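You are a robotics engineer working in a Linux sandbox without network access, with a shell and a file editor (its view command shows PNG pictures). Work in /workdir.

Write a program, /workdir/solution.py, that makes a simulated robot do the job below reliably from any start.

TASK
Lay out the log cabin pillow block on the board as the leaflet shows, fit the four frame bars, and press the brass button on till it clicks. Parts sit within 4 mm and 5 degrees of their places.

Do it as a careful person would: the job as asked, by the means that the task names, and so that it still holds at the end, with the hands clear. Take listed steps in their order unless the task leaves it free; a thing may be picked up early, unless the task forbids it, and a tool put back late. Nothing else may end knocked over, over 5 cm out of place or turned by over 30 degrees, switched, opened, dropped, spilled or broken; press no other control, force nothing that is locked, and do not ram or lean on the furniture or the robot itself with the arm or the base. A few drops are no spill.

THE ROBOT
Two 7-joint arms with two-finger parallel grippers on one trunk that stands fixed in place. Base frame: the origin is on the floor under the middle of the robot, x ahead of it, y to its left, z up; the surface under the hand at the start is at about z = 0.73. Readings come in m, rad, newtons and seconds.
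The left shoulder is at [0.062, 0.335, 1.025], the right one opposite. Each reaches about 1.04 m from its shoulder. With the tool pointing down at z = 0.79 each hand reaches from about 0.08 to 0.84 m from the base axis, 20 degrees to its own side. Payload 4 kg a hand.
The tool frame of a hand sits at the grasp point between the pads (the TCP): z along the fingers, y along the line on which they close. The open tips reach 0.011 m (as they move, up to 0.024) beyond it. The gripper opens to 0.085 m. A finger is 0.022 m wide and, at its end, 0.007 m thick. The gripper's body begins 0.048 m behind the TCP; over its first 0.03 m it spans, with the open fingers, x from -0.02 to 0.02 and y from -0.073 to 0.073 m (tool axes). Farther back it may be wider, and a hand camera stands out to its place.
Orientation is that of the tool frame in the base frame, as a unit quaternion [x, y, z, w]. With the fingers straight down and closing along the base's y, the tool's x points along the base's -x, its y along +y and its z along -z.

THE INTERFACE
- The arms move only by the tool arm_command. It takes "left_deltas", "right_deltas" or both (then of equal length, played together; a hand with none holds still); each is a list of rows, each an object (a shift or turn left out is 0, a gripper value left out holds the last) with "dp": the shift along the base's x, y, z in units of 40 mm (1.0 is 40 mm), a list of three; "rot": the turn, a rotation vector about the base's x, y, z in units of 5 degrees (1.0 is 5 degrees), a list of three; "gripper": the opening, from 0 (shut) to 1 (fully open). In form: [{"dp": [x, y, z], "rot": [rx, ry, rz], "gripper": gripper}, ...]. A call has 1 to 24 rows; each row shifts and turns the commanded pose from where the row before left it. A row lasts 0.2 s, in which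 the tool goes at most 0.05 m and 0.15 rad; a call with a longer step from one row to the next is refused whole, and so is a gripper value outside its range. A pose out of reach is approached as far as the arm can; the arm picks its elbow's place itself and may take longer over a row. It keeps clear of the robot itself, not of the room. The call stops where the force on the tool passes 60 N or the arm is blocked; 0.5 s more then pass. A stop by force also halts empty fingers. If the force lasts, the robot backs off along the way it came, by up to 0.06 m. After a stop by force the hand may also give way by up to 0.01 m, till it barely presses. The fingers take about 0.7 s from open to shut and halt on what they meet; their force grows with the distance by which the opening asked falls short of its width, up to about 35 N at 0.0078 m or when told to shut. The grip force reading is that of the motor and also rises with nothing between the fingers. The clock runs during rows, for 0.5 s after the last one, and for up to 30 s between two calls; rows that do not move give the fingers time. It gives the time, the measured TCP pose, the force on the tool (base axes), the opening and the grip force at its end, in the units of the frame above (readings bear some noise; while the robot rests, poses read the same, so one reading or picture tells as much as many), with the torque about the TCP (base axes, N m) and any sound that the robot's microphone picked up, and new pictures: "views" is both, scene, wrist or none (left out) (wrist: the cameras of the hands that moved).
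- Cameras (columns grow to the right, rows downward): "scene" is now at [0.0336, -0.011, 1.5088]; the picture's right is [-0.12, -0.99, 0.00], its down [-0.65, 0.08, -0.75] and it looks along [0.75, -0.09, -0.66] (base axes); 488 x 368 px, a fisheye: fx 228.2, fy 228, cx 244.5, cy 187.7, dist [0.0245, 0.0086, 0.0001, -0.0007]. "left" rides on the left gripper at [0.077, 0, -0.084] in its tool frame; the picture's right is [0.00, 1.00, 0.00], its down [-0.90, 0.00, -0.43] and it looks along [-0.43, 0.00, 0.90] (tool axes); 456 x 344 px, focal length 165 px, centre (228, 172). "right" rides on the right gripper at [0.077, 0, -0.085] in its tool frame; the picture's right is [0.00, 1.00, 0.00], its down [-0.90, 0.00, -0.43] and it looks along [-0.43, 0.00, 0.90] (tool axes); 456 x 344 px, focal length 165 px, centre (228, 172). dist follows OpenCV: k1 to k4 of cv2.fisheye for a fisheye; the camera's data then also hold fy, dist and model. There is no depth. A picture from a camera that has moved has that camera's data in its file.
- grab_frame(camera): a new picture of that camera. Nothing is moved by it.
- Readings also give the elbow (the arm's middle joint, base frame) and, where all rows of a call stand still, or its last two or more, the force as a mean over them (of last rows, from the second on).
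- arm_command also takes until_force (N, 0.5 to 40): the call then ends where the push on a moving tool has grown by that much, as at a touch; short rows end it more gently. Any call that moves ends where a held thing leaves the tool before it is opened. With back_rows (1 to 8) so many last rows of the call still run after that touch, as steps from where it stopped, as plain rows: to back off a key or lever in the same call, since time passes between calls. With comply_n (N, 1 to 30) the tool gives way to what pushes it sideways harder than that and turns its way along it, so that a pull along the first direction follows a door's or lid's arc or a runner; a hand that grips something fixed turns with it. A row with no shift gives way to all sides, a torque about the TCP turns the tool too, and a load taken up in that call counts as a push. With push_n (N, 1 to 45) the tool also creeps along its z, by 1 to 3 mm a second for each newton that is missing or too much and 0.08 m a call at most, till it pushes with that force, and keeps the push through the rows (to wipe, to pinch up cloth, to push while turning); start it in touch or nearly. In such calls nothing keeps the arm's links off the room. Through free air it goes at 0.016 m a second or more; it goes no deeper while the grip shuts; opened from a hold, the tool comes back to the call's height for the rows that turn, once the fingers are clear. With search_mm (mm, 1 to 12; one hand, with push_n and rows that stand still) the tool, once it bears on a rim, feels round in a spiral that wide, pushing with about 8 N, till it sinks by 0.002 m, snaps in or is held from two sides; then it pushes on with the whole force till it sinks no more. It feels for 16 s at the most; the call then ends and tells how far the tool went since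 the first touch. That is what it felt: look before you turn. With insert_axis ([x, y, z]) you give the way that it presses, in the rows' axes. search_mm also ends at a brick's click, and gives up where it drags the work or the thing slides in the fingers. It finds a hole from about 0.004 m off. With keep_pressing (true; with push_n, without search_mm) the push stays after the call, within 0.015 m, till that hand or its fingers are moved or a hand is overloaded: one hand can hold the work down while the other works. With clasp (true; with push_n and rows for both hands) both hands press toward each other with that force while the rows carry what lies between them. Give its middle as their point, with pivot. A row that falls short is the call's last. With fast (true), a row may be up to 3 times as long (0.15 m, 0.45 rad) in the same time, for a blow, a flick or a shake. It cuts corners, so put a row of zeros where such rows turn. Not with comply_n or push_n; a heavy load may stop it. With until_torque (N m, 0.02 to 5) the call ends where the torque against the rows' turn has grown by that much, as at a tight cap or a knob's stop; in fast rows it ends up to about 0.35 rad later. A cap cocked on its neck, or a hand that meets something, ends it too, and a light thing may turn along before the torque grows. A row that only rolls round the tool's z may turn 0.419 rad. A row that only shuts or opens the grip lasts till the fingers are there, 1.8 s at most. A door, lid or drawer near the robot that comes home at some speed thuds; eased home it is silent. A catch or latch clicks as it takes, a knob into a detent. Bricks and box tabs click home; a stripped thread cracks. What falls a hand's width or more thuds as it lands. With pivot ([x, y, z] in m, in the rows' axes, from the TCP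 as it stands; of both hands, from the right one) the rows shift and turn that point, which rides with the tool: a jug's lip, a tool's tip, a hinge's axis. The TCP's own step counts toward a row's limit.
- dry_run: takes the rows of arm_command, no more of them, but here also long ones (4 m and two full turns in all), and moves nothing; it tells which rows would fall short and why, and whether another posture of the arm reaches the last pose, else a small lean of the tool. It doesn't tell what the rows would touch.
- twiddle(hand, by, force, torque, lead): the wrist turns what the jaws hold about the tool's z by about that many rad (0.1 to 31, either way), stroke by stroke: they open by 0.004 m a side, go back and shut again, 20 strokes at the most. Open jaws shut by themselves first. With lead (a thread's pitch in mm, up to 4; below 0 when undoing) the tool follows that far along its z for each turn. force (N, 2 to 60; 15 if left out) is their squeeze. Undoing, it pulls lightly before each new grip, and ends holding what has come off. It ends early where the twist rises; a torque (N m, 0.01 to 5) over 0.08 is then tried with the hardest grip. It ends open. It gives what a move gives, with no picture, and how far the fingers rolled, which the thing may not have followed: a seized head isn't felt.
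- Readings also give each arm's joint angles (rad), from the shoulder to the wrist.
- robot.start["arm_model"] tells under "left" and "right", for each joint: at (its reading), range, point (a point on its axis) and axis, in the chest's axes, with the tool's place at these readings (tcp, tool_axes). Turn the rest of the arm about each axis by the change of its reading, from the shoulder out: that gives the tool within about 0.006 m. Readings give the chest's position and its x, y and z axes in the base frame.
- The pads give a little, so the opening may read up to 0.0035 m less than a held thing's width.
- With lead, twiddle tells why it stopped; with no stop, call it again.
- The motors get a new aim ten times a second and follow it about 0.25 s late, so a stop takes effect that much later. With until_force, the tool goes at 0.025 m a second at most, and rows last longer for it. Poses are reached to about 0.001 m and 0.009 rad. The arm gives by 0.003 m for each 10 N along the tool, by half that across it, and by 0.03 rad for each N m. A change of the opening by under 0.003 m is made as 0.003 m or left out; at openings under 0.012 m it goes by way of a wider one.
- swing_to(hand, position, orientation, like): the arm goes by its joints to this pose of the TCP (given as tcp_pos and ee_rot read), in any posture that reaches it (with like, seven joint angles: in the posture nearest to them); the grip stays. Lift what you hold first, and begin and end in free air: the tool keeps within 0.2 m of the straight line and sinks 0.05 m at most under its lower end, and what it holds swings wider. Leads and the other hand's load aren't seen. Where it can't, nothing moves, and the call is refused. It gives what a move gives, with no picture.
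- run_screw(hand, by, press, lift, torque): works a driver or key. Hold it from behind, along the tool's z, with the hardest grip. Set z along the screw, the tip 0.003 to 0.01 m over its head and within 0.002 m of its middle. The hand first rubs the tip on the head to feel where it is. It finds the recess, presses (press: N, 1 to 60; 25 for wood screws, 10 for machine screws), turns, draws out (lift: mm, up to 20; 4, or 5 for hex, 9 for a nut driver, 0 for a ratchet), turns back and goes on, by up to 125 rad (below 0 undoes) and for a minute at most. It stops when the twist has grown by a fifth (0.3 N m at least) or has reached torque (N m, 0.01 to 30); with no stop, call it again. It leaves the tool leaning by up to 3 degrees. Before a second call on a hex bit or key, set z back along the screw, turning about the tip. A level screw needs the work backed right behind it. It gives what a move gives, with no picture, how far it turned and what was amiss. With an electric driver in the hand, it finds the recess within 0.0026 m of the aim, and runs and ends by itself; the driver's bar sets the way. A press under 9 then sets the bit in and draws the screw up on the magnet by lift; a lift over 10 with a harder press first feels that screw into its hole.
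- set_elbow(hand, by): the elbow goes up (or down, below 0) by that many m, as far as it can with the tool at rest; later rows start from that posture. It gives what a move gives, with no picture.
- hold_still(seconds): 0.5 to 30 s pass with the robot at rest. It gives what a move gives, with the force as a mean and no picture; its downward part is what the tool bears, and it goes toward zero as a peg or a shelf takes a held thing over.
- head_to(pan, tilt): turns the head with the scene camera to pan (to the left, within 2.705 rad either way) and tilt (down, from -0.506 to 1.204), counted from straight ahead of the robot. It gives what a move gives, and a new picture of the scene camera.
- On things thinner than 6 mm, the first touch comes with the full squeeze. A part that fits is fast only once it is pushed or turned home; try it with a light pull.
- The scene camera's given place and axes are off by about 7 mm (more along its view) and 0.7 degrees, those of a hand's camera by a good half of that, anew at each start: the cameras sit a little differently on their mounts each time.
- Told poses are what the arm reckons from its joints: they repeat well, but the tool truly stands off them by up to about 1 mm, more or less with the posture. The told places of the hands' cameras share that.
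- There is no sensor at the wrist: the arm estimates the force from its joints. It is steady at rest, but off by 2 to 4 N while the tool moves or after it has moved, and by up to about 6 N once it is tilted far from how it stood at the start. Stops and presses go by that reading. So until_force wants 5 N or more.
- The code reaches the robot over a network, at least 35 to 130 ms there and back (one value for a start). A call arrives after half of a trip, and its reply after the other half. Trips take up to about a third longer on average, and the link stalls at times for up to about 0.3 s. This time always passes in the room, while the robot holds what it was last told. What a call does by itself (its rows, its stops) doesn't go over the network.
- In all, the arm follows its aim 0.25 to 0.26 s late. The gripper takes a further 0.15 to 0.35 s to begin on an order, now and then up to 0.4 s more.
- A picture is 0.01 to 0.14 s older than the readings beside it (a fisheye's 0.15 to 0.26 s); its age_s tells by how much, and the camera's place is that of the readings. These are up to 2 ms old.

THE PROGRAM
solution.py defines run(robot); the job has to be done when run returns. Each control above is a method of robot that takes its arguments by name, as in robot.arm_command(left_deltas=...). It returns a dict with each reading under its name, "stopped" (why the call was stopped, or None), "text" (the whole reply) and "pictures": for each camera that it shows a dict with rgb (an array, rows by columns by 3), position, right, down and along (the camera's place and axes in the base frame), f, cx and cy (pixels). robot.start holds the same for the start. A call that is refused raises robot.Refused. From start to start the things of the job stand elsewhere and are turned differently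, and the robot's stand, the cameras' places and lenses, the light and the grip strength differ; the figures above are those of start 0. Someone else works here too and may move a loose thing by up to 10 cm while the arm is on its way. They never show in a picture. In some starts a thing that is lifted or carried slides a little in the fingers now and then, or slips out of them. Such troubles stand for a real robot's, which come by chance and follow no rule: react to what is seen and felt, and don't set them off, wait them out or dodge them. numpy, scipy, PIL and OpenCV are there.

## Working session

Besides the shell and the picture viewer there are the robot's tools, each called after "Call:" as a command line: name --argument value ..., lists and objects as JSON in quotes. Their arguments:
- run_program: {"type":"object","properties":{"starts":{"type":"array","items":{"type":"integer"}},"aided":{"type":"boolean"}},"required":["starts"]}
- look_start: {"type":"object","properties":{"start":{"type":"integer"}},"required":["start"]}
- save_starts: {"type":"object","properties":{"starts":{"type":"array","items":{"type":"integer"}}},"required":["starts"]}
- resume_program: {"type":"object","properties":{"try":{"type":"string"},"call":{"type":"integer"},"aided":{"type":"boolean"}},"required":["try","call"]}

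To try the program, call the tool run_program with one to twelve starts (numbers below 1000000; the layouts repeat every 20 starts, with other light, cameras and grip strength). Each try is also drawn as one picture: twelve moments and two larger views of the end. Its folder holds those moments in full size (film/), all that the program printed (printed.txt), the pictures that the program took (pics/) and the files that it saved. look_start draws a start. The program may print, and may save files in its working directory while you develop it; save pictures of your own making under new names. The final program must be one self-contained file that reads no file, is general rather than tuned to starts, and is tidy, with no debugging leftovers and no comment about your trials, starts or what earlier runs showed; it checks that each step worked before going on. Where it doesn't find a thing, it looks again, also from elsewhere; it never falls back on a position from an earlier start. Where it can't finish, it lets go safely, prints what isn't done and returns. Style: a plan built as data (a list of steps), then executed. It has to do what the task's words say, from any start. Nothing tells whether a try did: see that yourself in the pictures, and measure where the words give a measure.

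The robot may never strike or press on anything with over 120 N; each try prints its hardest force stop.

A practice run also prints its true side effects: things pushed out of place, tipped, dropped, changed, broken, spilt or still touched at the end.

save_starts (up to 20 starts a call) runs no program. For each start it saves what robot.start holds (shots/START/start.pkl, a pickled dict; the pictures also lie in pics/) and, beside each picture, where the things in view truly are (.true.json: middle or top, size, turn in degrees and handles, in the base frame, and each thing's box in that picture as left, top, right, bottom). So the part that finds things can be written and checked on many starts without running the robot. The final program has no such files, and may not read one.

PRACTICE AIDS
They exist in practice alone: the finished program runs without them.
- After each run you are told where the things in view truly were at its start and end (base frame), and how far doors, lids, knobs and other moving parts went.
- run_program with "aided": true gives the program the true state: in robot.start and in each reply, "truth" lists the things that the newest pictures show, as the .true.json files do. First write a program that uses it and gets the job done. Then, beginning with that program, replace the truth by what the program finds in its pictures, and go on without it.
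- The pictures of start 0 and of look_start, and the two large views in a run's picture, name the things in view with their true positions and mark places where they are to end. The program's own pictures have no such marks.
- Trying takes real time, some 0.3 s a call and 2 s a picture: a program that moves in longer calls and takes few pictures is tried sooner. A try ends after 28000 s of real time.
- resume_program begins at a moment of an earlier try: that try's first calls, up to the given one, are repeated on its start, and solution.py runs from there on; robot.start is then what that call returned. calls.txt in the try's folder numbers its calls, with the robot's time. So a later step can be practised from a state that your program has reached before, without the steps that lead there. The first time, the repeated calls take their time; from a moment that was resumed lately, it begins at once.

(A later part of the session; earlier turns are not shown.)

```bash
cd /workdir && cat src/00_head.py src/10_kit.py src/20_geom.py src/30_hand.py
```

```text
"""Lays out the log cabin pillow block, fits its four frame bars and presses the brass button on.

The job is the list PLAN, one step for each part in the leaflet's order. Each hand camera is first
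calibrated against the board. Every part is then found and measured in pictures, watched while it
is carried, and checked where it was put before the next step begins.

Poses are 4 x 4 matrices in the base frame; lengths are in m and angles in degrees. A part's frame
lies in its middle, with x along its length and z up. The board's frame lies in the middle of its
top, with x away from the robot.
"""
from contextlib import suppress
from dataclasses import dataclass, field, replace
from itertools import product

import cv2
import numpy as np
from scipy.ndimage import gaussian_filter1d, map_coordinates, rank_filter
from scipy.optimize import differential_evolution, least_squares
from scipy.spatial.transform import Rotation

MM = 0.001

# ---------------------------------------------------------------------------- the kit and the plan

TABLE_Z = 0.73
BOARD_SIDE, BOARD_THICK = 256 * MM, 12 * MM
TRAY_FLOOR = 7 * MM
POST_HEIGHT, DOWEL_HEIGHT = 23.5 * MM, 15 * MM
BLOCK_HEIGHT = 16 * MM


@dataclass(frozen=True)
class Part:
    name: str
    kind: str
    colour: str
    size: tuple
    rounding: float = 0.0
    holes: tuple = ()           # (x, radius) of each hole through it


@dataclass(frozen=True)
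class Step:
    action: str
    part: Part
    x: float                    # the place of the middle of the part's underside, in the board's frame
    y: float
    z: float
    turn: float


def strip(name, length):
    return Part(f"{name} strip", "strip", name.split()[1], (length * MM, 26 * MM, BLOCK_HEIGHT), 2.5 * MM)


BOARD = Part("board", "board", "white", (BOARD_SIDE, BOARD_SIDE, BOARD_THICK))
PATCH = Part("middle patch", "patch", "red", (48 * MM, 48 * MM, BLOCK_HEIGHT), 2.5 * MM, ((0.0, 4.75 * MM),))
BAR = Part("frame bar", "bar", "brown", (225 * MM, 20 * MM, 18 * MM), 0.0,
           ((-80 * MM, 3.65 * MM), (80 * MM, 3.65 * MM)))
BUTTON = Part("brass button", "button", "brass", (24 * MM, 24 * MM, 12 * MM), 1.5 * MM)

PLAN = [Step(action, part, x * MM, y * MM, z * MM, turn) for action, part, x, y, z, turn in [
    ("thread", PATCH, 0, 0, 0, 0),
    ("lay", strip("short yellow", 48), 0, -37, 0, 0),
    ("lay", strip("long yellow", 74), -37, -13, 0, 90),
    ("lay", strip("short teal", 74), -13, 37, 0, 0),
    ("lay", strip("long teal", 100), 37, 0, 0, 90),
    ("lay", strip("short pink", 100), 0, -63, 0, 0),
    ("lay", strip("long pink", 126), -63, -13, 0, 90),
    ("lay", strip("short blue", 126), -13, 63, 0, 0),
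    ("lay", strip("long blue", 152), 63, 0, 0, 90),
    ("lay", strip("short white", 152), 0, -89, 0, 0),
    ("lay", strip("long white", 178), -89, -13, 0, 90),
    ("lay", strip("short green", 178), -13, 89, 0, 0),
    ("lay", strip("long green", 204), 89, 0, 0, 90),
    ("fit", BAR, 113, 10, 0, 90),
    ("fit", BAR, 10, -113, 0, 0),
    ("fit", BAR, -113, -10, 0, 90),
    ("fit", BAR, -10, 113, 0, 0),
    ("press", BUTTON, 0, 0, 16, 0),
]]
# Before the first bar and before the button, all that has been laid is looked over.
CHECKPOINTS = [next(step for step in PLAN if step.action == action) for action in ("fit", "press")]
# (x, y, height) of the post and the dowels.
PINS = np.array([(0.0, 0.0, POST_HEIGHT)] + [(step.x + x * (step.turn == 0), step.y + x * (step.turn == 90), DOWEL_HEIGHT)
                                             for step in PLAN if step.part is BAR for x, _ in BAR.holes])


class Trouble(Exception):
    """A move or a check went wrong; the step may be tried again."""


class Stuck(Exception):
    """The job can't be finished."""


# ---------------------------------------------------------------------------- poses

def shift(x=0.0, y=0.0, z=0.0):
    pose = np.eye(4)
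    pose[:3, 3] = x, y, z
    return pose


def turn(x=0.0, y=0.0, z=0.0):
    """The turn by this rotation vector, in degrees."""
    pose = np.eye(4)
    pose[:3, :3] = cv2.Rodrigues(np.radians([x, y, z], dtype=float))[0]
    return pose


def nudge(pose, by):
    """The pose after a shift (mm) and a turn (degrees) in its own axes."""
    return pose @ shift(*np.multiply(by[:3], MM)) @ turn(*by[3:6])


def inverse(pose):
    return np.linalg.inv(pose)


def carry(pose, points):
    """Points given in the pose's frame, in the frame that the pose is given in."""
    return np.asarray(points, float) @ pose[:3, :3].T + pose[:3, 3]


def turn_between(start, end):
    return Rotation.from_matrix(end[:3, :3] @ start[:3, :3].T).as_rotvec(degrees=True)


def blend(start, end, share):
    pose = turn(*share * turn_between(start, end)) @ start
    pose[:3, 3] = start[:3, 3] + share * (end[:3, 3] - start[:3, 3])
    return pose


def heading(pose):
    return np.degrees(np.arctan2(pose[1, 0], pose[0, 0]))


def wrapped(angle, period=360.0):
    return (angle + period / 2) % period - period / 2


def tilt_of(pose):
    """How far the pose's z axis stands from the vertical."""
    return np.degrees(np.arccos(min(1.0, abs(pose[2, 2]))))


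def flat(x, y, z, yaw=0.0):
    return shift(x, y, z) @ turn(z=yaw)


def raised(pose, by):
    return shift(z=by) @ pose


def distance(a, b):
    return float(np.linalg.norm(a[:3, 3] - b[:3, 3]))


def tool_at(x, y, z, yaw, lean=0.0):
    """The tool pointing down, its camera on the side that `yaw` names (0: away from the robot).

    `lean` tips it about the line on which the fingers close; above 0 the wrist goes to the camera's side.
    """
    return flat(x, y, z, yaw) @ turn(x=180) @ turn(y=-lean)


# ---------------------------------------------------------------------------- the arms

FULL_OPENING = 0.085
FINGER_HALF_WIDTH, FINGER_THICK = 11 * MM, 7 * MM
WRIST_BEHIND_TCP = 0.31
WRIST_RANGE = (0.262, 0.722)    # from the shoulder; nearer than this, the elbow swings far out
MOST_ROWS = 24


def tip_reach(opening):
    """How far the finger tips reach beyond the TCP; they move on an arc."""
    return np.sqrt(0.0575 ** 2 - (opening / 2 - 0.0055) ** 2) - 0.0334


def lowest_tip(tool, opening):
    """The height of the lowest corner of the finger tips."""
    side = opening / 2 + FINGER_THICK
    corners = list(product((-FINGER_HALF_WIDTH, FINGER_HALF_WIDTH), (-side, side), [tip_reach(opening)]))
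    return carry(tool, corners)[:, 2].min()


def tips_at(tool, z, opening):
    """The tool moved up or down until its finger tips are at this height."""
    return raised(tool, z - lowest_tip(tool, opening))


def blend_tool(start, end, share):
    """A tool pose between two others. The wrist never turns through its stop, which lies at a heading of 180."""
    swing = heading(end) - heading(start)
    level_end = turn(z=-swing) @ end
    level_end[:3, 3] = end[:3, 3]
    pose = blend(start, level_end, share)
    pose[:3, :3] = turn(z=share * swing)[:3, :3] @ pose[:3, :3]
    return pose


def way_through(poses, step):
    """Evenly spaced tool poses along these, eased in and out."""
    def rows_for(start, end):
        return max(distance(start, end) / step, np.linalg.norm(turn_between(start, end)) / 6.5, 1e-6)

    marks = np.cumsum([0.0] + [rows_for(*leg) for leg in zip(poses, poses[1:])])
    count = int(np.ceil(marks[-1]))
    speeds = np.ones(count) if count < 3 else np.r_[0.5, np.ones(count - 1), 0.5]
    legs = np.interp(np.cumsum(speeds) / speeds.sum() * marks[-1], marks, range(len(poses))).clip(0, len(poses) - 1 - 1e-9)
    return [blend_tool(poses[int(leg)], poses[int(leg) + 1], leg % 1) for leg in legs]


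def camera_pose(picture):
    pose = shift(*picture["position"])
    axes = np.column_stack([picture["right"], picture["down"], picture["along"]])
    pose[:3, :3] = Rotation.from_matrix(axes).as_matrix()
    return pose


class Hand:
    """One arm with its gripper and its camera."""

    def __init__(self, robot, side):
        self.robot, self.side = robot, side
        self.outward = 1 if side == "left" else -1
        self.reply = robot.start
        model = robot.start["arm_model"][side]
        self.shoulder = np.add(model["point"][1], robot.start["chest position"])
        self.aim = shift(*self.read("tcp_pos"))         # the commanded pose
        self.aim[:3, :3] = Rotation.from_matrix(np.transpose(model["tool_axes"])).as_matrix()
        self.told_mount = inverse(self.aim) @ camera_pose(robot.start["pictures"][side])
        self.mount = self.told_mount
        self.board = None           # the board's pose as this arm reckons it
        self.white = None           # the board's colour as this camera sees it
        self.shot = None            # the latest picture
        self.heard = []

    def read(self, name):
        return self.reply[f"{self.side}_{name}"]

    @property
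    def pose(self):
        pose = shift(*self.read("tcp_pos"))
        pose[:3, :3] = Rotation.from_quat(self.read("ee_rot")).as_matrix()
        return pose

    @property
    def opening(self):
        return self.read("grip_width")

    def wrist_distance(self, tool):
        return float(np.linalg.norm(carry(tool, [0, 0, -WRIST_BEHIND_TCP]) - self.shoulder))

    def reaches(self, tool):
        return WRIST_RANGE[0] <= self.wrist_distance(tool) <= WRIST_RANGE[1]

    def within_reach(self, tool):
        """The pose slid toward or away from the shoulder as little as the arm needs."""
        for _ in range(100):
            if self.reaches(tool):
                break
            away = carry(tool, [0, 0, -WRIST_BEHIND_TCP])[:2] - self.shoulder[:2]
            sign = 1 if self.wrist_distance(tool) < WRIST_RANGE[0] else -1
            tool = shift(*sign * 5 * MM * away / np.linalg.norm(away)) @ tool
        return tool

    def move(self, *goals, step=0.04, look=False, **options):
        """Goes through the goals, each a pose, a list of poses to pass, or an opening of the fingers.

        Returns whether the move ran to its end; with `look`, self.shot is a picture taken there.
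        """
        rows = []
        for goal in goals:
            if np.isscalar(goal):
                rows.append({"gripper": float(np.clip(goal / FULL_OPENING, 0, 1))})
                continue
            for pose in way_through([self.aim, *(goal if isinstance(goal, list) else [goal])], step):
                rows.append({"dp": ((pose[:3, 3] - self.aim[:3, 3]) / 0.04).tolist(),
                             "rot": (turn_between(self.aim, pose) / 5).tolist()})
                self.aim = pose
        if look:
            rows.append({})
        while rows:
            batch, rows = rows[:MOST_ROWS], rows[MOST_ROWS:]
            self.command(batch, views="wrist" if look and not rows else "none", **options)
            if self.reply["stopped"]:
                return False
        if look:
            self.shot = Shot(self)
        return True

    def command(self, rows, **options):
        self.reply = self.robot.arm_command(**{f"{self.side}_deltas": rows}, **options)
        if "heard" in self.reply:
            self.heard.append(str(self.reply["heard"]))
        if self.reply["stopped"]:
            self.follow(MM)

    def follow(self, slack):
        """Takes the measured pose for the commanded one as far as they differ, as they do after a touch."""
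        if np.linalg.norm(turn_between(self.aim, self.pose)) > 1.5:
            self.aim = self.pose
        gap = (self.pose - self.aim)[:3, 3]
        self.aim = shift(*gap * (np.abs(gap) > slack)) @ self.aim

    def go(self, *goals, **options):
        """A move through free air."""
        if not self.move(*goals, **options):
            raise Trouble(f"the {self.side} arm stopped: {self.reply['stopped']}")
        self.follow(2.5 * MM)

    def settle(self, goal):
        """Takes out most of what the joints' friction has left between the tool and the goal."""
        for _ in range(3):
            if np.linalg.norm((self.pose - goal)[:2, 3]) < 0.45 * MM and abs(turn_between(self.pose, goal)[2]) < 0.25:
                return
            self.aim = blend(self.aim, self.pose, 0.6)
            self.go(goal)

    def unwind(self):
        """Turns the last joint toward the middle of its range, so that all later turns are free."""
        axis = self.robot.start["arm_model"][self.side]["axis"][6]
        quarter = -np.sign(axis[2]) * np.clip(np.degrees(self.read("joint angles")[6]), -90, 90)
        self.command([{"rot": [0, 0, quarter / 5 / 14]}] * 14)
        self.aim = self.pose

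    @property
    def drift(self):
        """How far, in rad, the upper arm has twisted or leant back from the posture with the elbow on top."""
        joints = self.read("joint angles")
        return abs(joints[2]) + 5 * max(0.0, -joints[1])

    def straighten(self):
        """Takes the posture with the elbow on top again; left alone, the joints wander toward their stops."""
        joints, away = self.read("joint angles"), self.aim[:2, 3] - self.shoulder[:2]
        swing = np.sign(self.robot.start["arm_model"][self.side]["axis"][0][2]) * np.arctan2(away[1], away[0])
        with suppress(self.robot.Refused):
            self.reply = self.robot.swing_to(hand=self.side, position=self.aim[:3, 3].tolist(),
                                             orientation=Rotation.from_matrix(self.aim[:3, :3]).as_quat().tolist(),
                                             like=[float(swing), 0.3, 0.0, joints[3], 0.0, 1.0, joints[6]])
            self.follow(2.5 * MM)

    def raise_elbow(self):
        """Stands the elbow above the line from shoulder to wrist, clear of the wall."""
        self.reply = self.robot.set_elbow(hand=self.side, by=0.2)
```

```bash
cd /workdir && cat src/40_shot.py src/50_board.py src/70_grips.py
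```

```text
# ---------------------------------------------------------------------------- pictures

class Shot:
    """A picture of a hand camera, with the tool's pose and opening at that moment."""

    def __init__(self, hand):
        picture = hand.reply.get("pictures", {}).get(hand.side) \
            or hand.robot.grab_frame(camera=hand.side)["pictures"][hand.side]
        self.hand, self.picture = hand, picture
        self.rgb = picture["rgb"].astype(np.float32)
        self.focal = picture["f"]
        self.centre = np.array([picture["cx"], picture["cy"]]) - 0.5
        self.tool = camera_pose(picture) @ inverse(hand.told_mount)
        self.tool[:3, 3] = hand.read("tcp_pos")
        self.opening = hand.opening
        self.clear = self.clear_of_gripper()
        self.likenesses = {}

    @property
    def camera(self):
        return self.tool @ self.hand.mount

    def project(self, points, camera=None):
        seen = carry(inverse(self.camera if camera is None else camera), points)
        return self.centre + self.focal * seen[..., :2] / np.maximum(seen[..., 2:], 5 * MM)

    def clear_of_gripper(self):
        """1 where the picture shows the room, 0 where the gripper may hide it."""
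        gap, tip = self.opening / 2, tip_reach(self.opening)
        boxes = [((-0.03, 0.03), (-0.04, 0.04), (-0.09, -0.058))]
        for side in (-1, 1):
            boxes.append(((-0.012, 0.012), (side * (gap - 0.5 * MM), side * (gap + 0.010)), (tip - 0.04, tip + MM)))
            boxes.append(((-0.015, 0.015), (side * (gap - 0.5 * MM), side * (gap + 0.026)), (tip - 0.06, tip - 0.036)))
            boxes.append(((-0.02, 0.02), (side * (gap / 2 + 0.004), side * 0.075), (-0.085, tip - 0.05)))
        hidden = np.max([self.outline(carry(self.tool, list(product(*box)))) for box in boxes], axis=0)
        return cv2.erode(1 - hidden, np.ones((3, 3)), borderValue=0)

    def blank(self, part, pose):
        """Leaves out of all later measuring what this part hides."""
        self.clear[self.outline(carry(pose, corners_of(part, 2 * MM))) > 0] = 0

    def outline(self, corners):
        """1 where the picture shows the solid that has these corners."""
        hull = cv2.convexHull((16 * self.project(corners)).astype(np.int32))
        return cv2.fillConvexPoly(np.zeros(self.rgb.shape[:2], np.uint8), hull, 1, shift=4)

    def sample(self, image, pixels):
        return map_coordinates(image, [pixels[..., 1], pixels[..., 0]], order=1, mode="constant")


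def corners_of(part, margin=0.0):
    half = np.array(part.size) / 2 + margin
    return np.array(list(product(*zip(-half, half))))


def plan_grid(middle, half_x, half_y, cell):
    """Points of a level grid round `middle`, rows along the base's x and columns along its y."""
    xs, ys = np.arange(-half_x, half_x, cell), np.arange(-half_y, half_y, cell)
    return np.stack(np.meshgrid(xs, ys, [0.0], indexing="ij"), -1)[:, :, 0] + middle


def plan_view(image, pixels):
    return cv2.remap(image, *np.moveaxis(pixels.astype(np.float32), -1, 0), cv2.INTER_LINEAR)


def told_pixels(picture, points):
    """Where a picture shows these points, going by the camera's data as they are told."""
    seen = carry(inverse(camera_pose(picture)), points)
    off_axis = np.maximum(np.linalg.norm(seen[..., :2], axis=-1), 1e-9)
    angle = np.arctan2(off_axis, seen[..., 2])
    if picture.get("model") == "fisheye":
        radius = angle * (1 + sum(k * angle ** (2 * n + 2) for n, k in enumerate(picture["dist"])))
    else:
        radius = np.tan(np.minimum(angle, 1.5))
    focal = [picture["f"], picture.get("fy", picture["f"])]
    return np.array([picture["cx"], picture["cy"]]) - 0.5 + focal * seen[..., :2] * (radius / off_axis)[..., None]


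def box_means(image, yaw, cell, boxes):
    """For every cell of a plan view, the image's mean over each box (x, y, length, width) set there at this yaw."""
    side = int(np.hypot(*image.shape)) + 2
    spin = cv2.getRotationMatrix2D(((image.shape[1] - 1) / 2, (image.shape[0] - 1) / 2), -yaw, 1)
    spin[:, 2] += (side - np.array(image.shape[::-1])) / 2
    spun = cv2.warpAffine(image, spin, (side, side))
    means = []
    for x, y, length, width in boxes:
        mean = cv2.blur(spun, (int(width / cell) | 1, int(length / cell) | 1))
        back = spin + [[0, 0, y / cell], [0, 0, x / cell]]
        means.append(cv2.warpAffine(mean, back, image.shape[::-1], flags=cv2.INTER_LINEAR | cv2.WARP_INVERSE_MAP))
    return np.array(means)


def peak_along(scores, offsets):
    """For each row of scores, the offset of its highest point and the score there."""
    rows = np.arange(len(scores))
    best = scores[:, 1:-1].argmax(1) + 1
    before, top, after = (scores[rows, best + k] for k in (-1, 0, 1))
    between = np.clip(0.5 * (after - before) / np.maximum(2 * top - before - after, 1e-9), -1, 1)
    return offsets[best] + between * (offsets[1] - offsets[0]), top


@dataclass
class Edges:
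    """Points of a model, and where the edges that belong to them were found in one picture."""
    shot: Shot
    points: np.ndarray
    pixels: np.ndarray
    normals: np.ndarray
    found: np.ndarray           # whether there was any edge
    trust: np.ndarray           # how much each point counts
    group: np.ndarray           # the side or the hole that each point belongs to

    @property
    def weights(self):
        return self.found * self.trust

    def misses(self, pose, camera=None):
        """How far, in pixels, each model point lies outside the edge found for it."""
        return ((self.shot.project(carry(pose, self.points), camera) - self.pixels) * self.normals).sum(1)

    def agree(self, pose):
        return self.found & (np.abs(self.misses(pose)) < 1.2)


def refine(edges_at, pose, spread, reaches):
    """Moves a model onto the edges that edges_at(pose, reach) finds, in ever narrower searches.

    `spread` tells how far it may well be off along and about its own axes. Returns the pose and the last edges.
    """
    values, spread = np.zeros(7), np.array([*spread, 0.3])      # the last value: pixels by which edges seem drawn in

    def misses(values):
        return np.concatenate([e.misses(nudge(pose, values)) - values[6] for e in edges])

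    for reach in reaches:
        edges = edges_at(nudge(pose, values), reach)
        slopes = np.column_stack([misses(values + 0.01 * unit) - misses(values) for unit in np.eye(7)]) / 0.01
        for _ in range(6):
            miss = misses(values)
            weights = np.concatenate([e.weights for e in edges]) / (1 + (3 * miss / reach) ** 2)
            values = values - np.linalg.solve(slopes.T * weights @ slopes + np.diag(0.25 / spread ** 2),
                                              slopes.T * weights @ miss + 0.25 * values / spread ** 2)
    return nudge(pose, values), edges

# ---------------------------------------------------------------------------- finding the board

def board_in(picture):
    """The bare board's rough pose, or None: an evenly bright square with darker ground on its sides."""
    cell, half, rim = 4 * MM, BOARD_SIDE / 2, 12 * MM
    grid = plan_grid([0.55, 0.0, TABLE_Z + BOARD_THICK], 0.48, 0.6, cell)
    paleness = plan_view(picture["rgb"].min(2).astype(np.float32), told_pixels(picture, grid))
    roughness = np.abs(paleness - cv2.GaussianBlur(paleness, (0, 0), 3))
    best = (0.25, None)
    for yaw in range(-45, 45, 2):
        bands = [box for at in (half - rim, half + rim) for sign in (-1, 1)
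                 for box in ((sign * at, 0, rim, 1.7 * half), (0, sign * at, 1.7 * half, rim))]
        means = box_means(paleness, yaw, cell, bands)
        rough = box_means(roughness, yaw, cell, [(0, 0, 1.5 * half, 1.5 * half)])[0]
        steps = (means[:4] - means[4:]) / (means[:4].mean(0) + 20)
        score = (steps.mean(0) + steps.min(0)) / 2 - 2 * rough / (means[:4].mean(0) + 20)
        if score.max() > best[0]:
            best = (score.max(), flat(*grid.reshape(-1, 3)[score.argmax()], yaw))
    return best[1]


def board_edges(shot, board, reach, hidden=()):
    """Looks for the first step from the pale board down to its ground, up to `reach` pixels from where it is expected."""
    along = np.linspace(-0.47, 0.47, 48) * BOARD_SIDE
    side = np.column_stack([np.full_like(along, BOARD_SIDE / 2), along, 0 * along])
    points = np.vstack([carry(turn(z=90 * k), side) for k in range(4)])
    ahead = np.vstack([carry(turn(z=90 * k), side + [0, MM, 0]) for k in range(4)])
    pixels = shot.project(carry(board, points))
    tangents = shot.project(carry(board, ahead)) - pixels
    normals = tangents[:, ::-1] * [-1, 1] / np.maximum(np.linalg.norm(tangents, axis=1), 1e-9)[:, None]
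    offsets = np.arange(-reach - 3, reach + 3.1, 0.25)
    lines = pixels[:, None] + offsets[:, None] * normals[:, None]
    paleness = shot.sample(shot.rgb.min(2), lines)
    steps = -4 * gaussian_filter1d(paleness, 3, axis=1, order=1)
    behind = gaussian_filter1d(paleness, 2, axis=1)[:, 2:-22] + 1
    first = np.clip(10 * behind / np.maximum.accumulate(behind, axis=1) - 8, 0, 1)
    offset, strength = peak_along(steps[:, 12:-12] * first, offsets[12:-12])
    pixels = pixels + offset[:, None] * normals
    inside = shot.sample(shot.rgb.min(2), pixels - 2.5 * normals)
    group = np.repeat(range(4), len(along))
    seen = (shot.sample(shot.clear.astype(np.float32), lines).min(1) > 0.9) & ~np.isin(group, hidden)
    found = (inside > 0.55 * np.percentile(inside[seen], 80) if seen.any() else seen) & (inside > 70) \
        & (strength > 0.06 * inside)
    return Edges(shot, points[seen], pixels[seen], normals[seen], found[seen], np.ones(seen.sum()), group[seen])


def fit_board(shots, board, laid=(), reaches=(6, 3, 1.5), lift=0.01):
    """The board's pose refined in these pictures, or None where too little agrees.

    `laid` lists the parts on it, each with its pose in the board's frame; they serve as landmarks.
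    """
    framed = [round(np.arctan2(place[1, 3], place[0, 3]) / (np.pi / 2)) % 4 for part, place in laid if part is BAR]

    def edges_at(pose, reach):
        edges = [board_edges(shot, pose, reach, framed) for shot in shots]
        for shot, (part, place) in product(shots, laid):
            edges.append(part_edges(shot, part, pose @ place, reach))
            edges[-1].points = carry(place, edges[-1].points)
            edges[-1].trust *= 0.15 if part is BAR else 0.05
        return edges

    board, edges = refine(edges_at, board, (30, 30, lift, 0.01, 0.01, 20), reaches)
    agree = np.concatenate([e.agree(board) for e in edges])
    normals = np.concatenate([e.normals for e in edges])[agree]
    shots[-1].stats = (agree.mean().round(2), np.linalg.eigvalsh(normals.T @ normals)[0].round())
    return board if np.linalg.eigvalsh(normals.T @ normals)[0] > 12 and agree.mean() > 0.42 else None


def calibrate(hand, shots, board):
    """Fits the camera's mount and the board's place to pictures from several sides. Returns the board's pose."""
    for reach in (12, 6, 3, 2):
        edges = [board_edges(shot, board, reach) for shot in shots]

        def unpack(values):
            return nudge(hand.mount, values[:6]), nudge(board, [*values[6:8], 0, 0, 0, values[8]])

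        def misses(values):
            mount, pose = unpack(values)
            return np.concatenate([e.misses(pose, e.shot.tool @ mount)[e.found] for e in edges] + [0.02 * values])

        hand.mount, board = unpack(least_squares(misses, np.zeros(9), loss="cauchy", f_scale=reach / 6).x)
    shots[-1].stats = [e.agree(board).mean().round(2) for e in edges]
    if sum(np.bincount(e.group[e.agree(board)], minlength=4) for e in edges).min() < 40 \
            or min(e.agree(board).sum() / max(1, len(e.points)) for e in edges) < 0.45:
        raise Trouble(f"the {hand.side} camera's pictures of the board don't agree")
    spots = plan_grid([0, 0, 0], 0.09, 0.09, 0.01).reshape(-1, 3)
    colours = []
    for shot in shots:
        shot.clear = shot.clear_of_gripper()
        pixels = shot.project(carry(board, spots))
        pixels = pixels[shot.sample(shot.clear, pixels) > 0]
        colours.append(np.column_stack([shot.sample(shot.rgb[..., k], pixels) for k in range(3)]))
    hand.white = np.median(np.vstack(colours), axis=0)
    return board


# ---------------------------------------------------------------------------- choosing a grip

GRIP_DEPTH = {"strip": 8 * MM, "bar": 8 * MM, "patch": 10 * MM, "button": 8 * MM}
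FINGER_ROOM = 5 * MM            # between each open finger and the part
WRIST_YAW = 140                 # either way from 0
HOVER = 40 * MM                 # over the grip, for the last look
CARRY_HEIGHT = 34 * MM          # of a part's underside over the board


@dataclass
class Grip:
    hand: Hand
    tool: np.ndarray            # the tool's pose when the fingers close
    held: np.ndarray            # the part's pose in the tool's frame
    spin: float                 # the turn that makes no difference to the part, added to its place's


def place_of(step, board, spin=0.0):
    return board @ flat(step.x, step.y, step.z + step.part.size[2] / 2, step.turn + spin)


def spins_of(part):
    return range(0, 360, {"patch": 90, "button": 30}.get(part.kind, 180))


def choose_grip(hands, step, pose, drawback=lambda hand, tool: 0.0):
    """The most upright and central grip across the part with which one hand reaches both it and its place, or None."""
    part = step.part
    length, width, height = part.size
    offsets = [0.0] if part.kind in ("patch", "button") else np.array([0, -0.1, 0.1, -0.2, 0.2, -0.3, 0.3]) * length
    best = (np.inf, None)
    for roll, lean, offset in product((0, -7, 7, -14, 14, -20, 20), (0, -8, 8, -16, 16, -24, 24, -32, 32), offsets):
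        effort = 3 * abs(roll) + abs(lean) + 40 * abs(offset) / length
        if effort >= best[0]:
            continue
        in_part = tips_at(tool_at(offset, 0, 0, 0, lean), height / 2 - GRIP_DEPTH[part.kind], width)
        for hand, flip in product(hands, spins_of(part)):
            tool = pose @ turn(z=flip) @ shift(z=height / 4) @ turn(x=roll) @ shift(z=-height / 4) @ in_part
            if abs(heading(tool)) > WRIST_YAW or tilt_of(tool) > 42 or not (hand.reaches(tool) and hand.reaches(raised(tool, 0.05))):
                continue
            cost = effort + drawback(hand, tool) + abs(heading(tool) + 90 * hand.outward) / 60 + 60 * abs(tool[2, 1]) \
                + 2 * max(0.0, tilt_of(tool) - 24) + 200 * max(0.0, hand.outward * (hand.board[1, 3] - pose[1, 3]) - BOARD_SIDE / 2)
            for spin in spins_of(part):
                goal = raised(place_of(step, hand.board, spin) @ in_part, 8 * MM)
                total = cost + abs(heading(goal) - heading(tool)) / 90
                if total < best[0] and abs(heading(goal)) < WRIST_YAW \
                        and hand.reaches(goal) and hand.reaches(raised(goal, CARRY_HEIGHT)):
                    best = (total, Grip(hand, tool, inverse(in_part), spin))
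    return best[1]


def clutter_in(shot, pose):
    """A test of how far other parts, the post or the dowels take up these points beside a part, from 0 to 1 for each."""
    board = shot.hand.board
    on_board = covers(BOARD, board, pose[:3, 3], 0.02)
    taken = np.max([likeness(shot, colour) for colour in COLOURS if colour != "white" or not on_board], axis=0)
    top = board[2, 3] + BLOCK_HEIGHT + (0.0 if on_board else TRAY_FLOOR - BOARD_THICK)

    def clutter(points):
        to_pins = carry(board, PINS) - points[:, None]
        pinned = ((np.linalg.norm(to_pins[..., :2], axis=-1) < 6 * MM) & (to_pins[..., 2] > -2 * MM)).any(1)
        return np.maximum(shot.sample(taken, shot.project(points * [1, 1, 0] + [0, 0, top])) * (points[:, 2] < top + MM), pinned)

    return clutter


def finger_room(part, tool):
    """Points of the two patches that the open finger tips come down on."""
    side = part.size[1] / 2 + FINGER_ROOM + FINGER_THICK / 2
    patch = plan_grid([0, side, tip_reach(part.size[1])], 15 * MM, 4 * MM, 2 * MM).reshape(-1, 3)
    return carry(tool, np.vstack([patch, patch * [1, -1, 1]]))


def view_of(part, grip):
    """A pose from which the camera sees both ends of the part, a little from the side that faces the board's middle.

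    The other side is taken where the arm can't get far enough from the line of sight that it has over the grip.
    """
    hand, pose = grip.hand, grip.tool @ grip.held
    tool = tool_at(*pose[:3, 3], heading(grip.tool))
    ahead, aside = (60 * MM, 60 * MM) if part is BUTTON else (max(0.0, part.size[0] / 2 - 25 * MM), 40 * MM)
    aside = np.copysign(aside, carry(inverse(tool), hand.board[:3, 3])[1])

    def sight_from(tool):
        sight = (tool @ hand.mount - pose)[:3, 3]
        return sight / np.linalg.norm(sight)

    views = [hand.within_reach(tips_at(tool @ shift(ahead - hand.mount[0, 3], side * aside), pose[2, 3] + 0.085, 0.0))
             for side in (1, -1)]
    return max(views, key=lambda view: min(0.22, np.linalg.norm(sight_from(view) - sight_from(raised(grip.tool, HOVER)))))
```

```bash
cd /workdir && cat src/60_parts.py
```

```text
# ---------------------------------------------------------------------------- finding the parts

# With the board taken as white: hue and how far it may stray, range of saturation, range of brightness.
COLOURS = {
    "red": (0, 14, (0.42, 2), (0.2, 3)),
    "yellow": (51, 10, (0.47, 2), (0.45, 3)),
    "teal": (188, 15, (0.36, 2), (0.18, 3)),
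    "pink": (335, 22, (0.11, 0.5), (0.45, 3)),
    "blue": (226, 14, (0.38, 2), (0.18, 3)),
    "white": (0, 360, (-1, 0.15), (0.68, 3)),
    "green": (122, 28, (0.17, 2), (0.15, 0.95)),
    "brown": (18, 11, (0.17, 0.75), (0.1, 1.1)),
    "brass": (44, 13, (0.47, 2), (0.15, 3)),
}


def likeness(shot, colour):
    """How well each pixel fits this colour, from 0 to 1."""
    def within(values, low, high, softness):
        return np.clip(0.5 + np.minimum(values - low, high - values) / softness, 0, 1)

    if colour not in shot.likenesses:
        balanced = cv2.GaussianBlur(shot.rgb, (0, 0), 0.7) / shot.hand.white
        hue, saturation, brightness = cv2.split(cv2.cvtColor(balanced, cv2.COLOR_RGB2HSV))
        middle, stray, saturations, brightnesses = COLOURS[colour]
        shot.likenesses[colour] = within(wrapped(hue - middle), -stray, stray, 6) \
            * within(saturation, *saturations, 0.08) * within(brightness, *brightnesses, 0.1)
    return shot.likenesses[colour]


def rim_of(part):
    """Points round the part and its holes, seen from above: (points, outward directions, group numbers)."""
    half = np.array(part.size[:2]) / 2 - part.rounding
    angles = np.radians(np.arange(0, 360, 15))
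    circle = np.column_stack([np.cos(angles), np.sin(angles), 0 * angles])
    rims = []
    if part.kind == "button":
        rims += [(arc * half[0], arc) for arc in np.split(np.roll(circle, 3, axis=0), 4)]
    else:
        for axis, sign in ((0, 1), (1, 1), (0, -1), (1, -1)):
            span = half[1 - axis] - 1.5 * MM
            points = np.zeros((max(9, int(span / (1.25 * MM))), 3))
            points[:, axis], points[:, 1 - axis] = sign * half[axis], np.linspace(-span, span, len(points))
            rims.append((points, np.tile(sign * np.eye(3)[axis], (len(points), 1))))
    rims += [(circle * radius + [x, 0, 0], -circle) for x, radius in part.holes]
    groups = np.repeat(range(len(rims)), [len(points) for points, _ in rims])
    return np.vstack([points for points, _ in rims]), np.vstack([out for _, out in rims]), groups


def part_edges(shot, part, pose, reach):
    """Looks for the edges of the part's top, up to `reach` pixels from where this pose puts them.

    An edge is the first step away from the colour that the top has beside it. It counts for less
    where the face below it shows, since that face may be as bright as the top.
    """
    def pixels_of(points):
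        return shot.project(carry(pose, points))

    def colours_at(pixels):
        colours = np.stack([shot.sample(shot.rgb[..., k], pixels) for k in range(3)], -1)
        return colours - 0.6 * colours.mean(-1, keepdims=True)

    def without_dots(values, rank):
        return np.concatenate([rank_filter(values[group == side], rank, 7, mode="mirror", axes=0)
                               for side in np.unique(group)])

    rim, outward, group = rim_of(part)
    rounding = np.where(group < 4, part.rounding, 0)[:, None]
    top = rim + [0, 0, part.size[2] / 2]
    along = np.cross([0, 0, 1], outward)
    grazing = np.cross(along, carry(inverse(pose), shot.camera[:3, 3]) - top)
    grazing = np.where(grazing[:, 2:] > 0, grazing, outward + [0, 0, 0.3])
    points = top + rounding * (grazing / np.linalg.norm(grazing, axis=1)[:, None] - [0, 0, 1])
    pixels = pixels_of(points)
    tangents = pixels_of(points + MM * along) - pixels
    normals = tangents[:, ::-1] * [-1, 1] / np.maximum(np.linalg.norm(tangents, axis=1), 1e-9)[:, None]
    face = ((pixels_of(points - [0, 0, 1] * (part.size[2] - 2 * rounding)) - pixels) * normals).sum(1).clip(0) * (group < 4)

    offsets = np.arange(-reach - 3, reach + 3.1, 0.25)
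    lines = pixels[:, None] + offsets[:, None] * normals[:, None]
    inside = without_dots(colours_at(pixels_of(top - outward * (6.5 * MM - rounding))[:, None]), 3)
    unlike = 1 - shot.sample(likeness(shot, part.colour), lines)
    apart = without_dots(np.linalg.norm(colours_at(lines) - inside, axis=-1) + 25 * (reach - 1.5) * unlike, 1)
    slope = 4 * gaussian_filter1d(apart, 2, axis=1, order=1)[:, 12:-12]
    apart -= np.minimum.accumulate(apart, axis=1)
    first = np.clip(1.4 - 2 * apart[:, 4:-20] / np.maximum(apart[:, 20:-4], 1), 0, 1)
    offset, strength = peak_along(slope * first, offsets[12:-12])
    seen = shot.sample(shot.clear.astype(np.float32), lines[:, 8:-8]).min(1) > 0.9
    trust = np.minimum(1, 8 / np.bincount(group, seen).clip(1)[group]) / (1 + face.clip(0, 3) ** 2)
    pixels = pixels + offset[:, None] * normals
    return Edges(shot, points[seen], pixels[seen], normals[seen], strength[seen] > 2, trust[seen], group[seen])


# How far a part may well be from where it is expected, along and about its own axes (mm, degrees).
LYING = (30, 30, 0.05, 0.02, 0.02, 30)
LOOSE = (30, 30, 20, 1, 8, 30)
TUMBLED = (10, 10, 10, 8, 8, 10)
IN_HAND = (10, 0.3, 2, 0.05, 3, 0.3)
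FAIR = 0.6                      # the least quality of a fit that counts


def fit_part(shots, part, pose, spread=LYING, reaches=(4, 2.5, 1.5)):
    """Refines the part's pose in these pictures. Returns how well they bear it out, from 0 to 1, and the pose."""
    pose, edges = refine(lambda pose, reach: [part_edges(shot, part, pose, reach) for shot in shots], pose, spread, reaches)
    seen = sum(np.bincount(e.group, e.trust, minlength=6) for e in edges)
    agreed = sum(np.bincount(e.group, e.trust * e.agree(pose), minlength=6) for e in edges)
    counts = np.sqrt(seen) * [1, 1, 1, 1, 0.5, 0.5]
    quality = (counts * agreed / seen.clip(1e-9)).sum() / counts.sum().clip(1e-9)
    fill = max(filling(shot, part, pose) for shot in shots)
    shots[-1].stats = (round(quality, 2), round(fill, 2)); shots[-1].fitted = pose
    return quality if (seen[:4] > 0.4).sum() >= 2 and fill > 0.55 else 0.0, pose


def outline_rating(shots, part, near):
    """A rating of poses near this one: by how much of the part's colour its outline takes in, and how little else."""
    gains = [(2 * tint(shot, part, near) - 1) * shot.clear / max(1, shot.outline(carry(near, corners_of(part))).sum())
             for shot in shots]

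    def rating(shape, pose):
        solid = carry(pose, corners_of(shape, -0.3 * shape.rounding))
        masks = [shot.outline(solid) for shot in shots]
        gain = np.mean([cv2.mean(gain, mask)[0] * cv2.countNonZero(mask) for gain, mask in zip(gains, masks)])
        return gain - 20 * max(0.0, TABLE_Z - 2 * MM - solid[:, 2].min()) - 0.0006 * tilt_of(pose)

    return rating


def pattern_match(shots, part, pose):
    """How well two pictures agree, from -1 to 1, on the pattern of the part's top if it lies like this."""
    top = carry(pose, plan_grid([0, 0, part.size[2] / 2], *(np.array(part.size[:2]) / 2 - 2 * MM), MM))
    seen = np.min([plan_view(shot.clear, shot.project(top)) for shot in shots], axis=0) > 0
    views = [cv2.GaussianBlur(plan_view(shot.rgb.min(2), shot.project(top)), (0, 0), 1.2) for shot in shots]
    first, second = [(view - cv2.GaussianBlur(view, (0, 0), 5))[seen] for view in views]
    return float(first @ second / max(1e-9, np.linalg.norm(first) * np.linalg.norm(second)))


def lying_fits(shots, part, near):
    """The part fitted flat on each thing that it may lie on about there."""
    board, to_camera = shots[0].hand.board, shots[0].camera[:3, 3] - near[:3, 3]
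    floor = TRAY_FLOOR - BOARD_THICK
    levels = (0.0, BLOCK_HEIGHT) if covers(BOARD, board, near[:3, 3]) else (-BOARD_THICK, floor, floor + BLOCK_HEIGHT)
    climbs = np.add(levels, board[2, 3] + part.size[2] / 2 - near[2, 3])
    return [fit_part(shots, part, shift(*climb * to_camera / to_camera[2]) @ near) for climb in climbs]


def measure_part(shots, part, near):
    """The pose of a part from pictures of two sides, or None where they don't show it.

    It is tried flat, then at any height and tilt, and then standing on its side. A part that stands
    is given as a flat one with its top in the same place.
    """
    fits = [(part, 0.15, *fit) for fit in lying_fits(shots, part, near)]        # shape, bonus, quality, pose
    fits.append((part, 0.0, *fit_part(shots, part, near, LOOSE, (7, 4, 2, 1.5))))
    if part is BUTTON:          # it has no pattern, and so few edges that they fit at more than one height
        free_height = fits[-1][3][2, 3]
        _, _, quality, pose = max(fits, key=lambda fit: fit[1] + fit[2] - 40 * abs(fit[3][2, 3] - free_height))
        shots[-1].stats = [(round(f[2], 2), round(f[3][2, 3] * 1000)) for f in fits]; shots[-1].fitted = pose
        return pose if quality > FAIR else None

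    rating = outline_rating(shots, part, near)

    def merit(fit):
        shape, bonus, quality, pose = fit
        return bonus + quality + min(rating(shape, pose), 0.9) + 1.5 * pattern_match(shots, shape, pose)

    length, width, height = part.size
    bounds = [(-reach, reach) for reach in (20, 20, 25, 60, np.degrees(np.arcsin(min(0.9, 45 * MM / length))), 25)]
    rough = nudge(near, differential_evolution(lambda by: -rating(part, nudge(near, by)), bounds, x0=np.zeros(6),
                                               popsize=8, maxiter=60, seed=0, polish=False).x)
    fits.append((part, 0.0, *fit_part(shots, part, rough, TUMBLED)))
    if max(fits, key=merit)[2] < 0.85:
        standing = replace(part, size=(length, height, width), holes=())
        fits += [(standing, 0.0, *fit) for fit in lying_fits(shots, standing, near)]
        fits.append((standing, 0.0, *fit_part(shots, standing, near, LOOSE, (7, 4, 2, 1.5))))
    shape, _, quality, pose = max(fits, key=merit)
    shots[-1].stats = " ".join(f"{'*' * (p is pose)}{'S' * (s is not part)}{q * 100:.0f}/{rating(s, p) * 100:.0f}/{pattern_match(shots, s, p) * 100:.0f}" for s, _, q, p in fits + [(part, 0, 0, rough)]); shots[-1].fitted = pose
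    if quality > FAIR:
        return pose @ shift(z=(shape.size[2] - height) / 2)
    return rough if part.colour != "white" and min(filling(shot, part, rough) for shot in shots) > 0.85 else None


def likeness_from_above(shot, colour, grid):
    """The likeness to this colour at the points of a 2 mm grid, and which of them are in sight."""
    pixels = shot.project(grid)
    like = plan_view(likeness(shot, colour), pixels)
    if colour == "white":       # its small orange flowers tell the cloth from the bare board
        red, _, blue = cv2.split(plan_view(shot.rgb / shot.hand.white, pixels))
        spots = cv2.morphologyEx((red - blue) / np.maximum(red, 0.3), cv2.MORPH_TOPHAT, np.ones((5, 5)))
        spots -= np.maximum(*(cv2.morphologyEx(spots, cv2.MORPH_OPEN, np.ones(line)) for line in ((1, 7), (7, 1))))
        like = cv2.morphologyEx(like, cv2.MORPH_CLOSE, np.ones((5, 5))) * np.clip(cv2.blur(spots, (7, 7)) / 0.008 - 0.75, 0, 1)
    return like, plan_view(shot.clear.astype(np.float32), pixels)


def tint(shot, part, pose):
    """The likeness of each pixel to the cloth or wood of a part that lies about there, with its pattern filled in."""
    if part.colour != "white":
        return cv2.morphologyEx(likeness(shot, part.colour), cv2.MORPH_CLOSE, np.ones((5, 5)))
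    grid = plan_grid(pose[:3, 3], 0.15, 0.15, 2 * MM)
    cells = np.array([(0, 0), (0, 10), (10, 10), (10, 0)]) + len(grid) // 2
    warp = cv2.getPerspectiveTransform(np.float32(cells), np.float32(shot.project(grid[cells[:, 1], cells[:, 0]])))
    return cv2.warpPerspective(likeness_from_above(shot, part.colour, grid)[0], warp, shot.clear.shape[::-1])


def filling(shot, part, pose):
    """The share of the part's top that shows the part's colour; 0 where it is mostly out of sight."""
    top = plan_grid([0, 0, part.size[2] / 2], *(0.8 * np.array(part.size[:2]) / 2), 2 * MM)
    like, clear = likeness_from_above(shot, part.colour, carry(pose, top))
    return float((like * clear).sum() / clear.sum()) if clear.mean() > 0.3 else 0.0


def covers(part, pose, points, margin=0.0):
    """Which of these points lie over or under the part."""
    return (np.abs(carry(inverse(pose), points)[..., :2]) < np.array(part.size[:2]) / 2 + margin).all(-1)


def sightings(shot, part, middle, half, ruled_out=lambda points: np.False_):
    """Likely places of the part, lying flat with its middle as high as `middle`: (score, pose), best first."""
    cell, margin = 2 * MM, 9 * MM
    grid = plan_grid(middle, half, half, cell)
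    like, clear = likeness_from_above(shot, part.colour, grid)
    clear = clear * ~ruled_out(grid)
    like = like * clear + 0.3 * (1 - clear)
    length, width = part.size[:2]
    end = min(14 * MM, length / 3)
    boxes = [(x * (length - end - 6 * MM) / 2, 0, end if x else 0.8 * length, 0.7 * width) for x in (-1, 0, 1)] \
        + [(x * (length / 2 + margin), 0, 6 * MM, width) for x in (-1, 1)] \
        + [(0, y * (width / 2 + margin), length, 6 * MM) for y in (-1, 1)]
    yaws = np.arange(0, spins_of(part)[1], max(3, int(0.4 / length)))
    scores = []
    for yaw in yaws:
        means = box_means(like, yaw, cell, boxes)
        scores.append((means[1] + means[:3].min(0)) / 2 - 0.5 * means[3:5].max(0) - 0.5 * means[5:].mean(0))
    best, yaw = np.max(scores, 0), yaws[np.argmax(scores, 0)]
    found = []
    while len(found) < 4 and best.max() > 0.35:
        at = np.unravel_index(best.argmax(), best.shape)
        found.append((float(best[at]), flat(*grid[at], yaw[at])))
        best[covers(part, found[-1][1], grid, 12 * MM)] = 0
    return found
```

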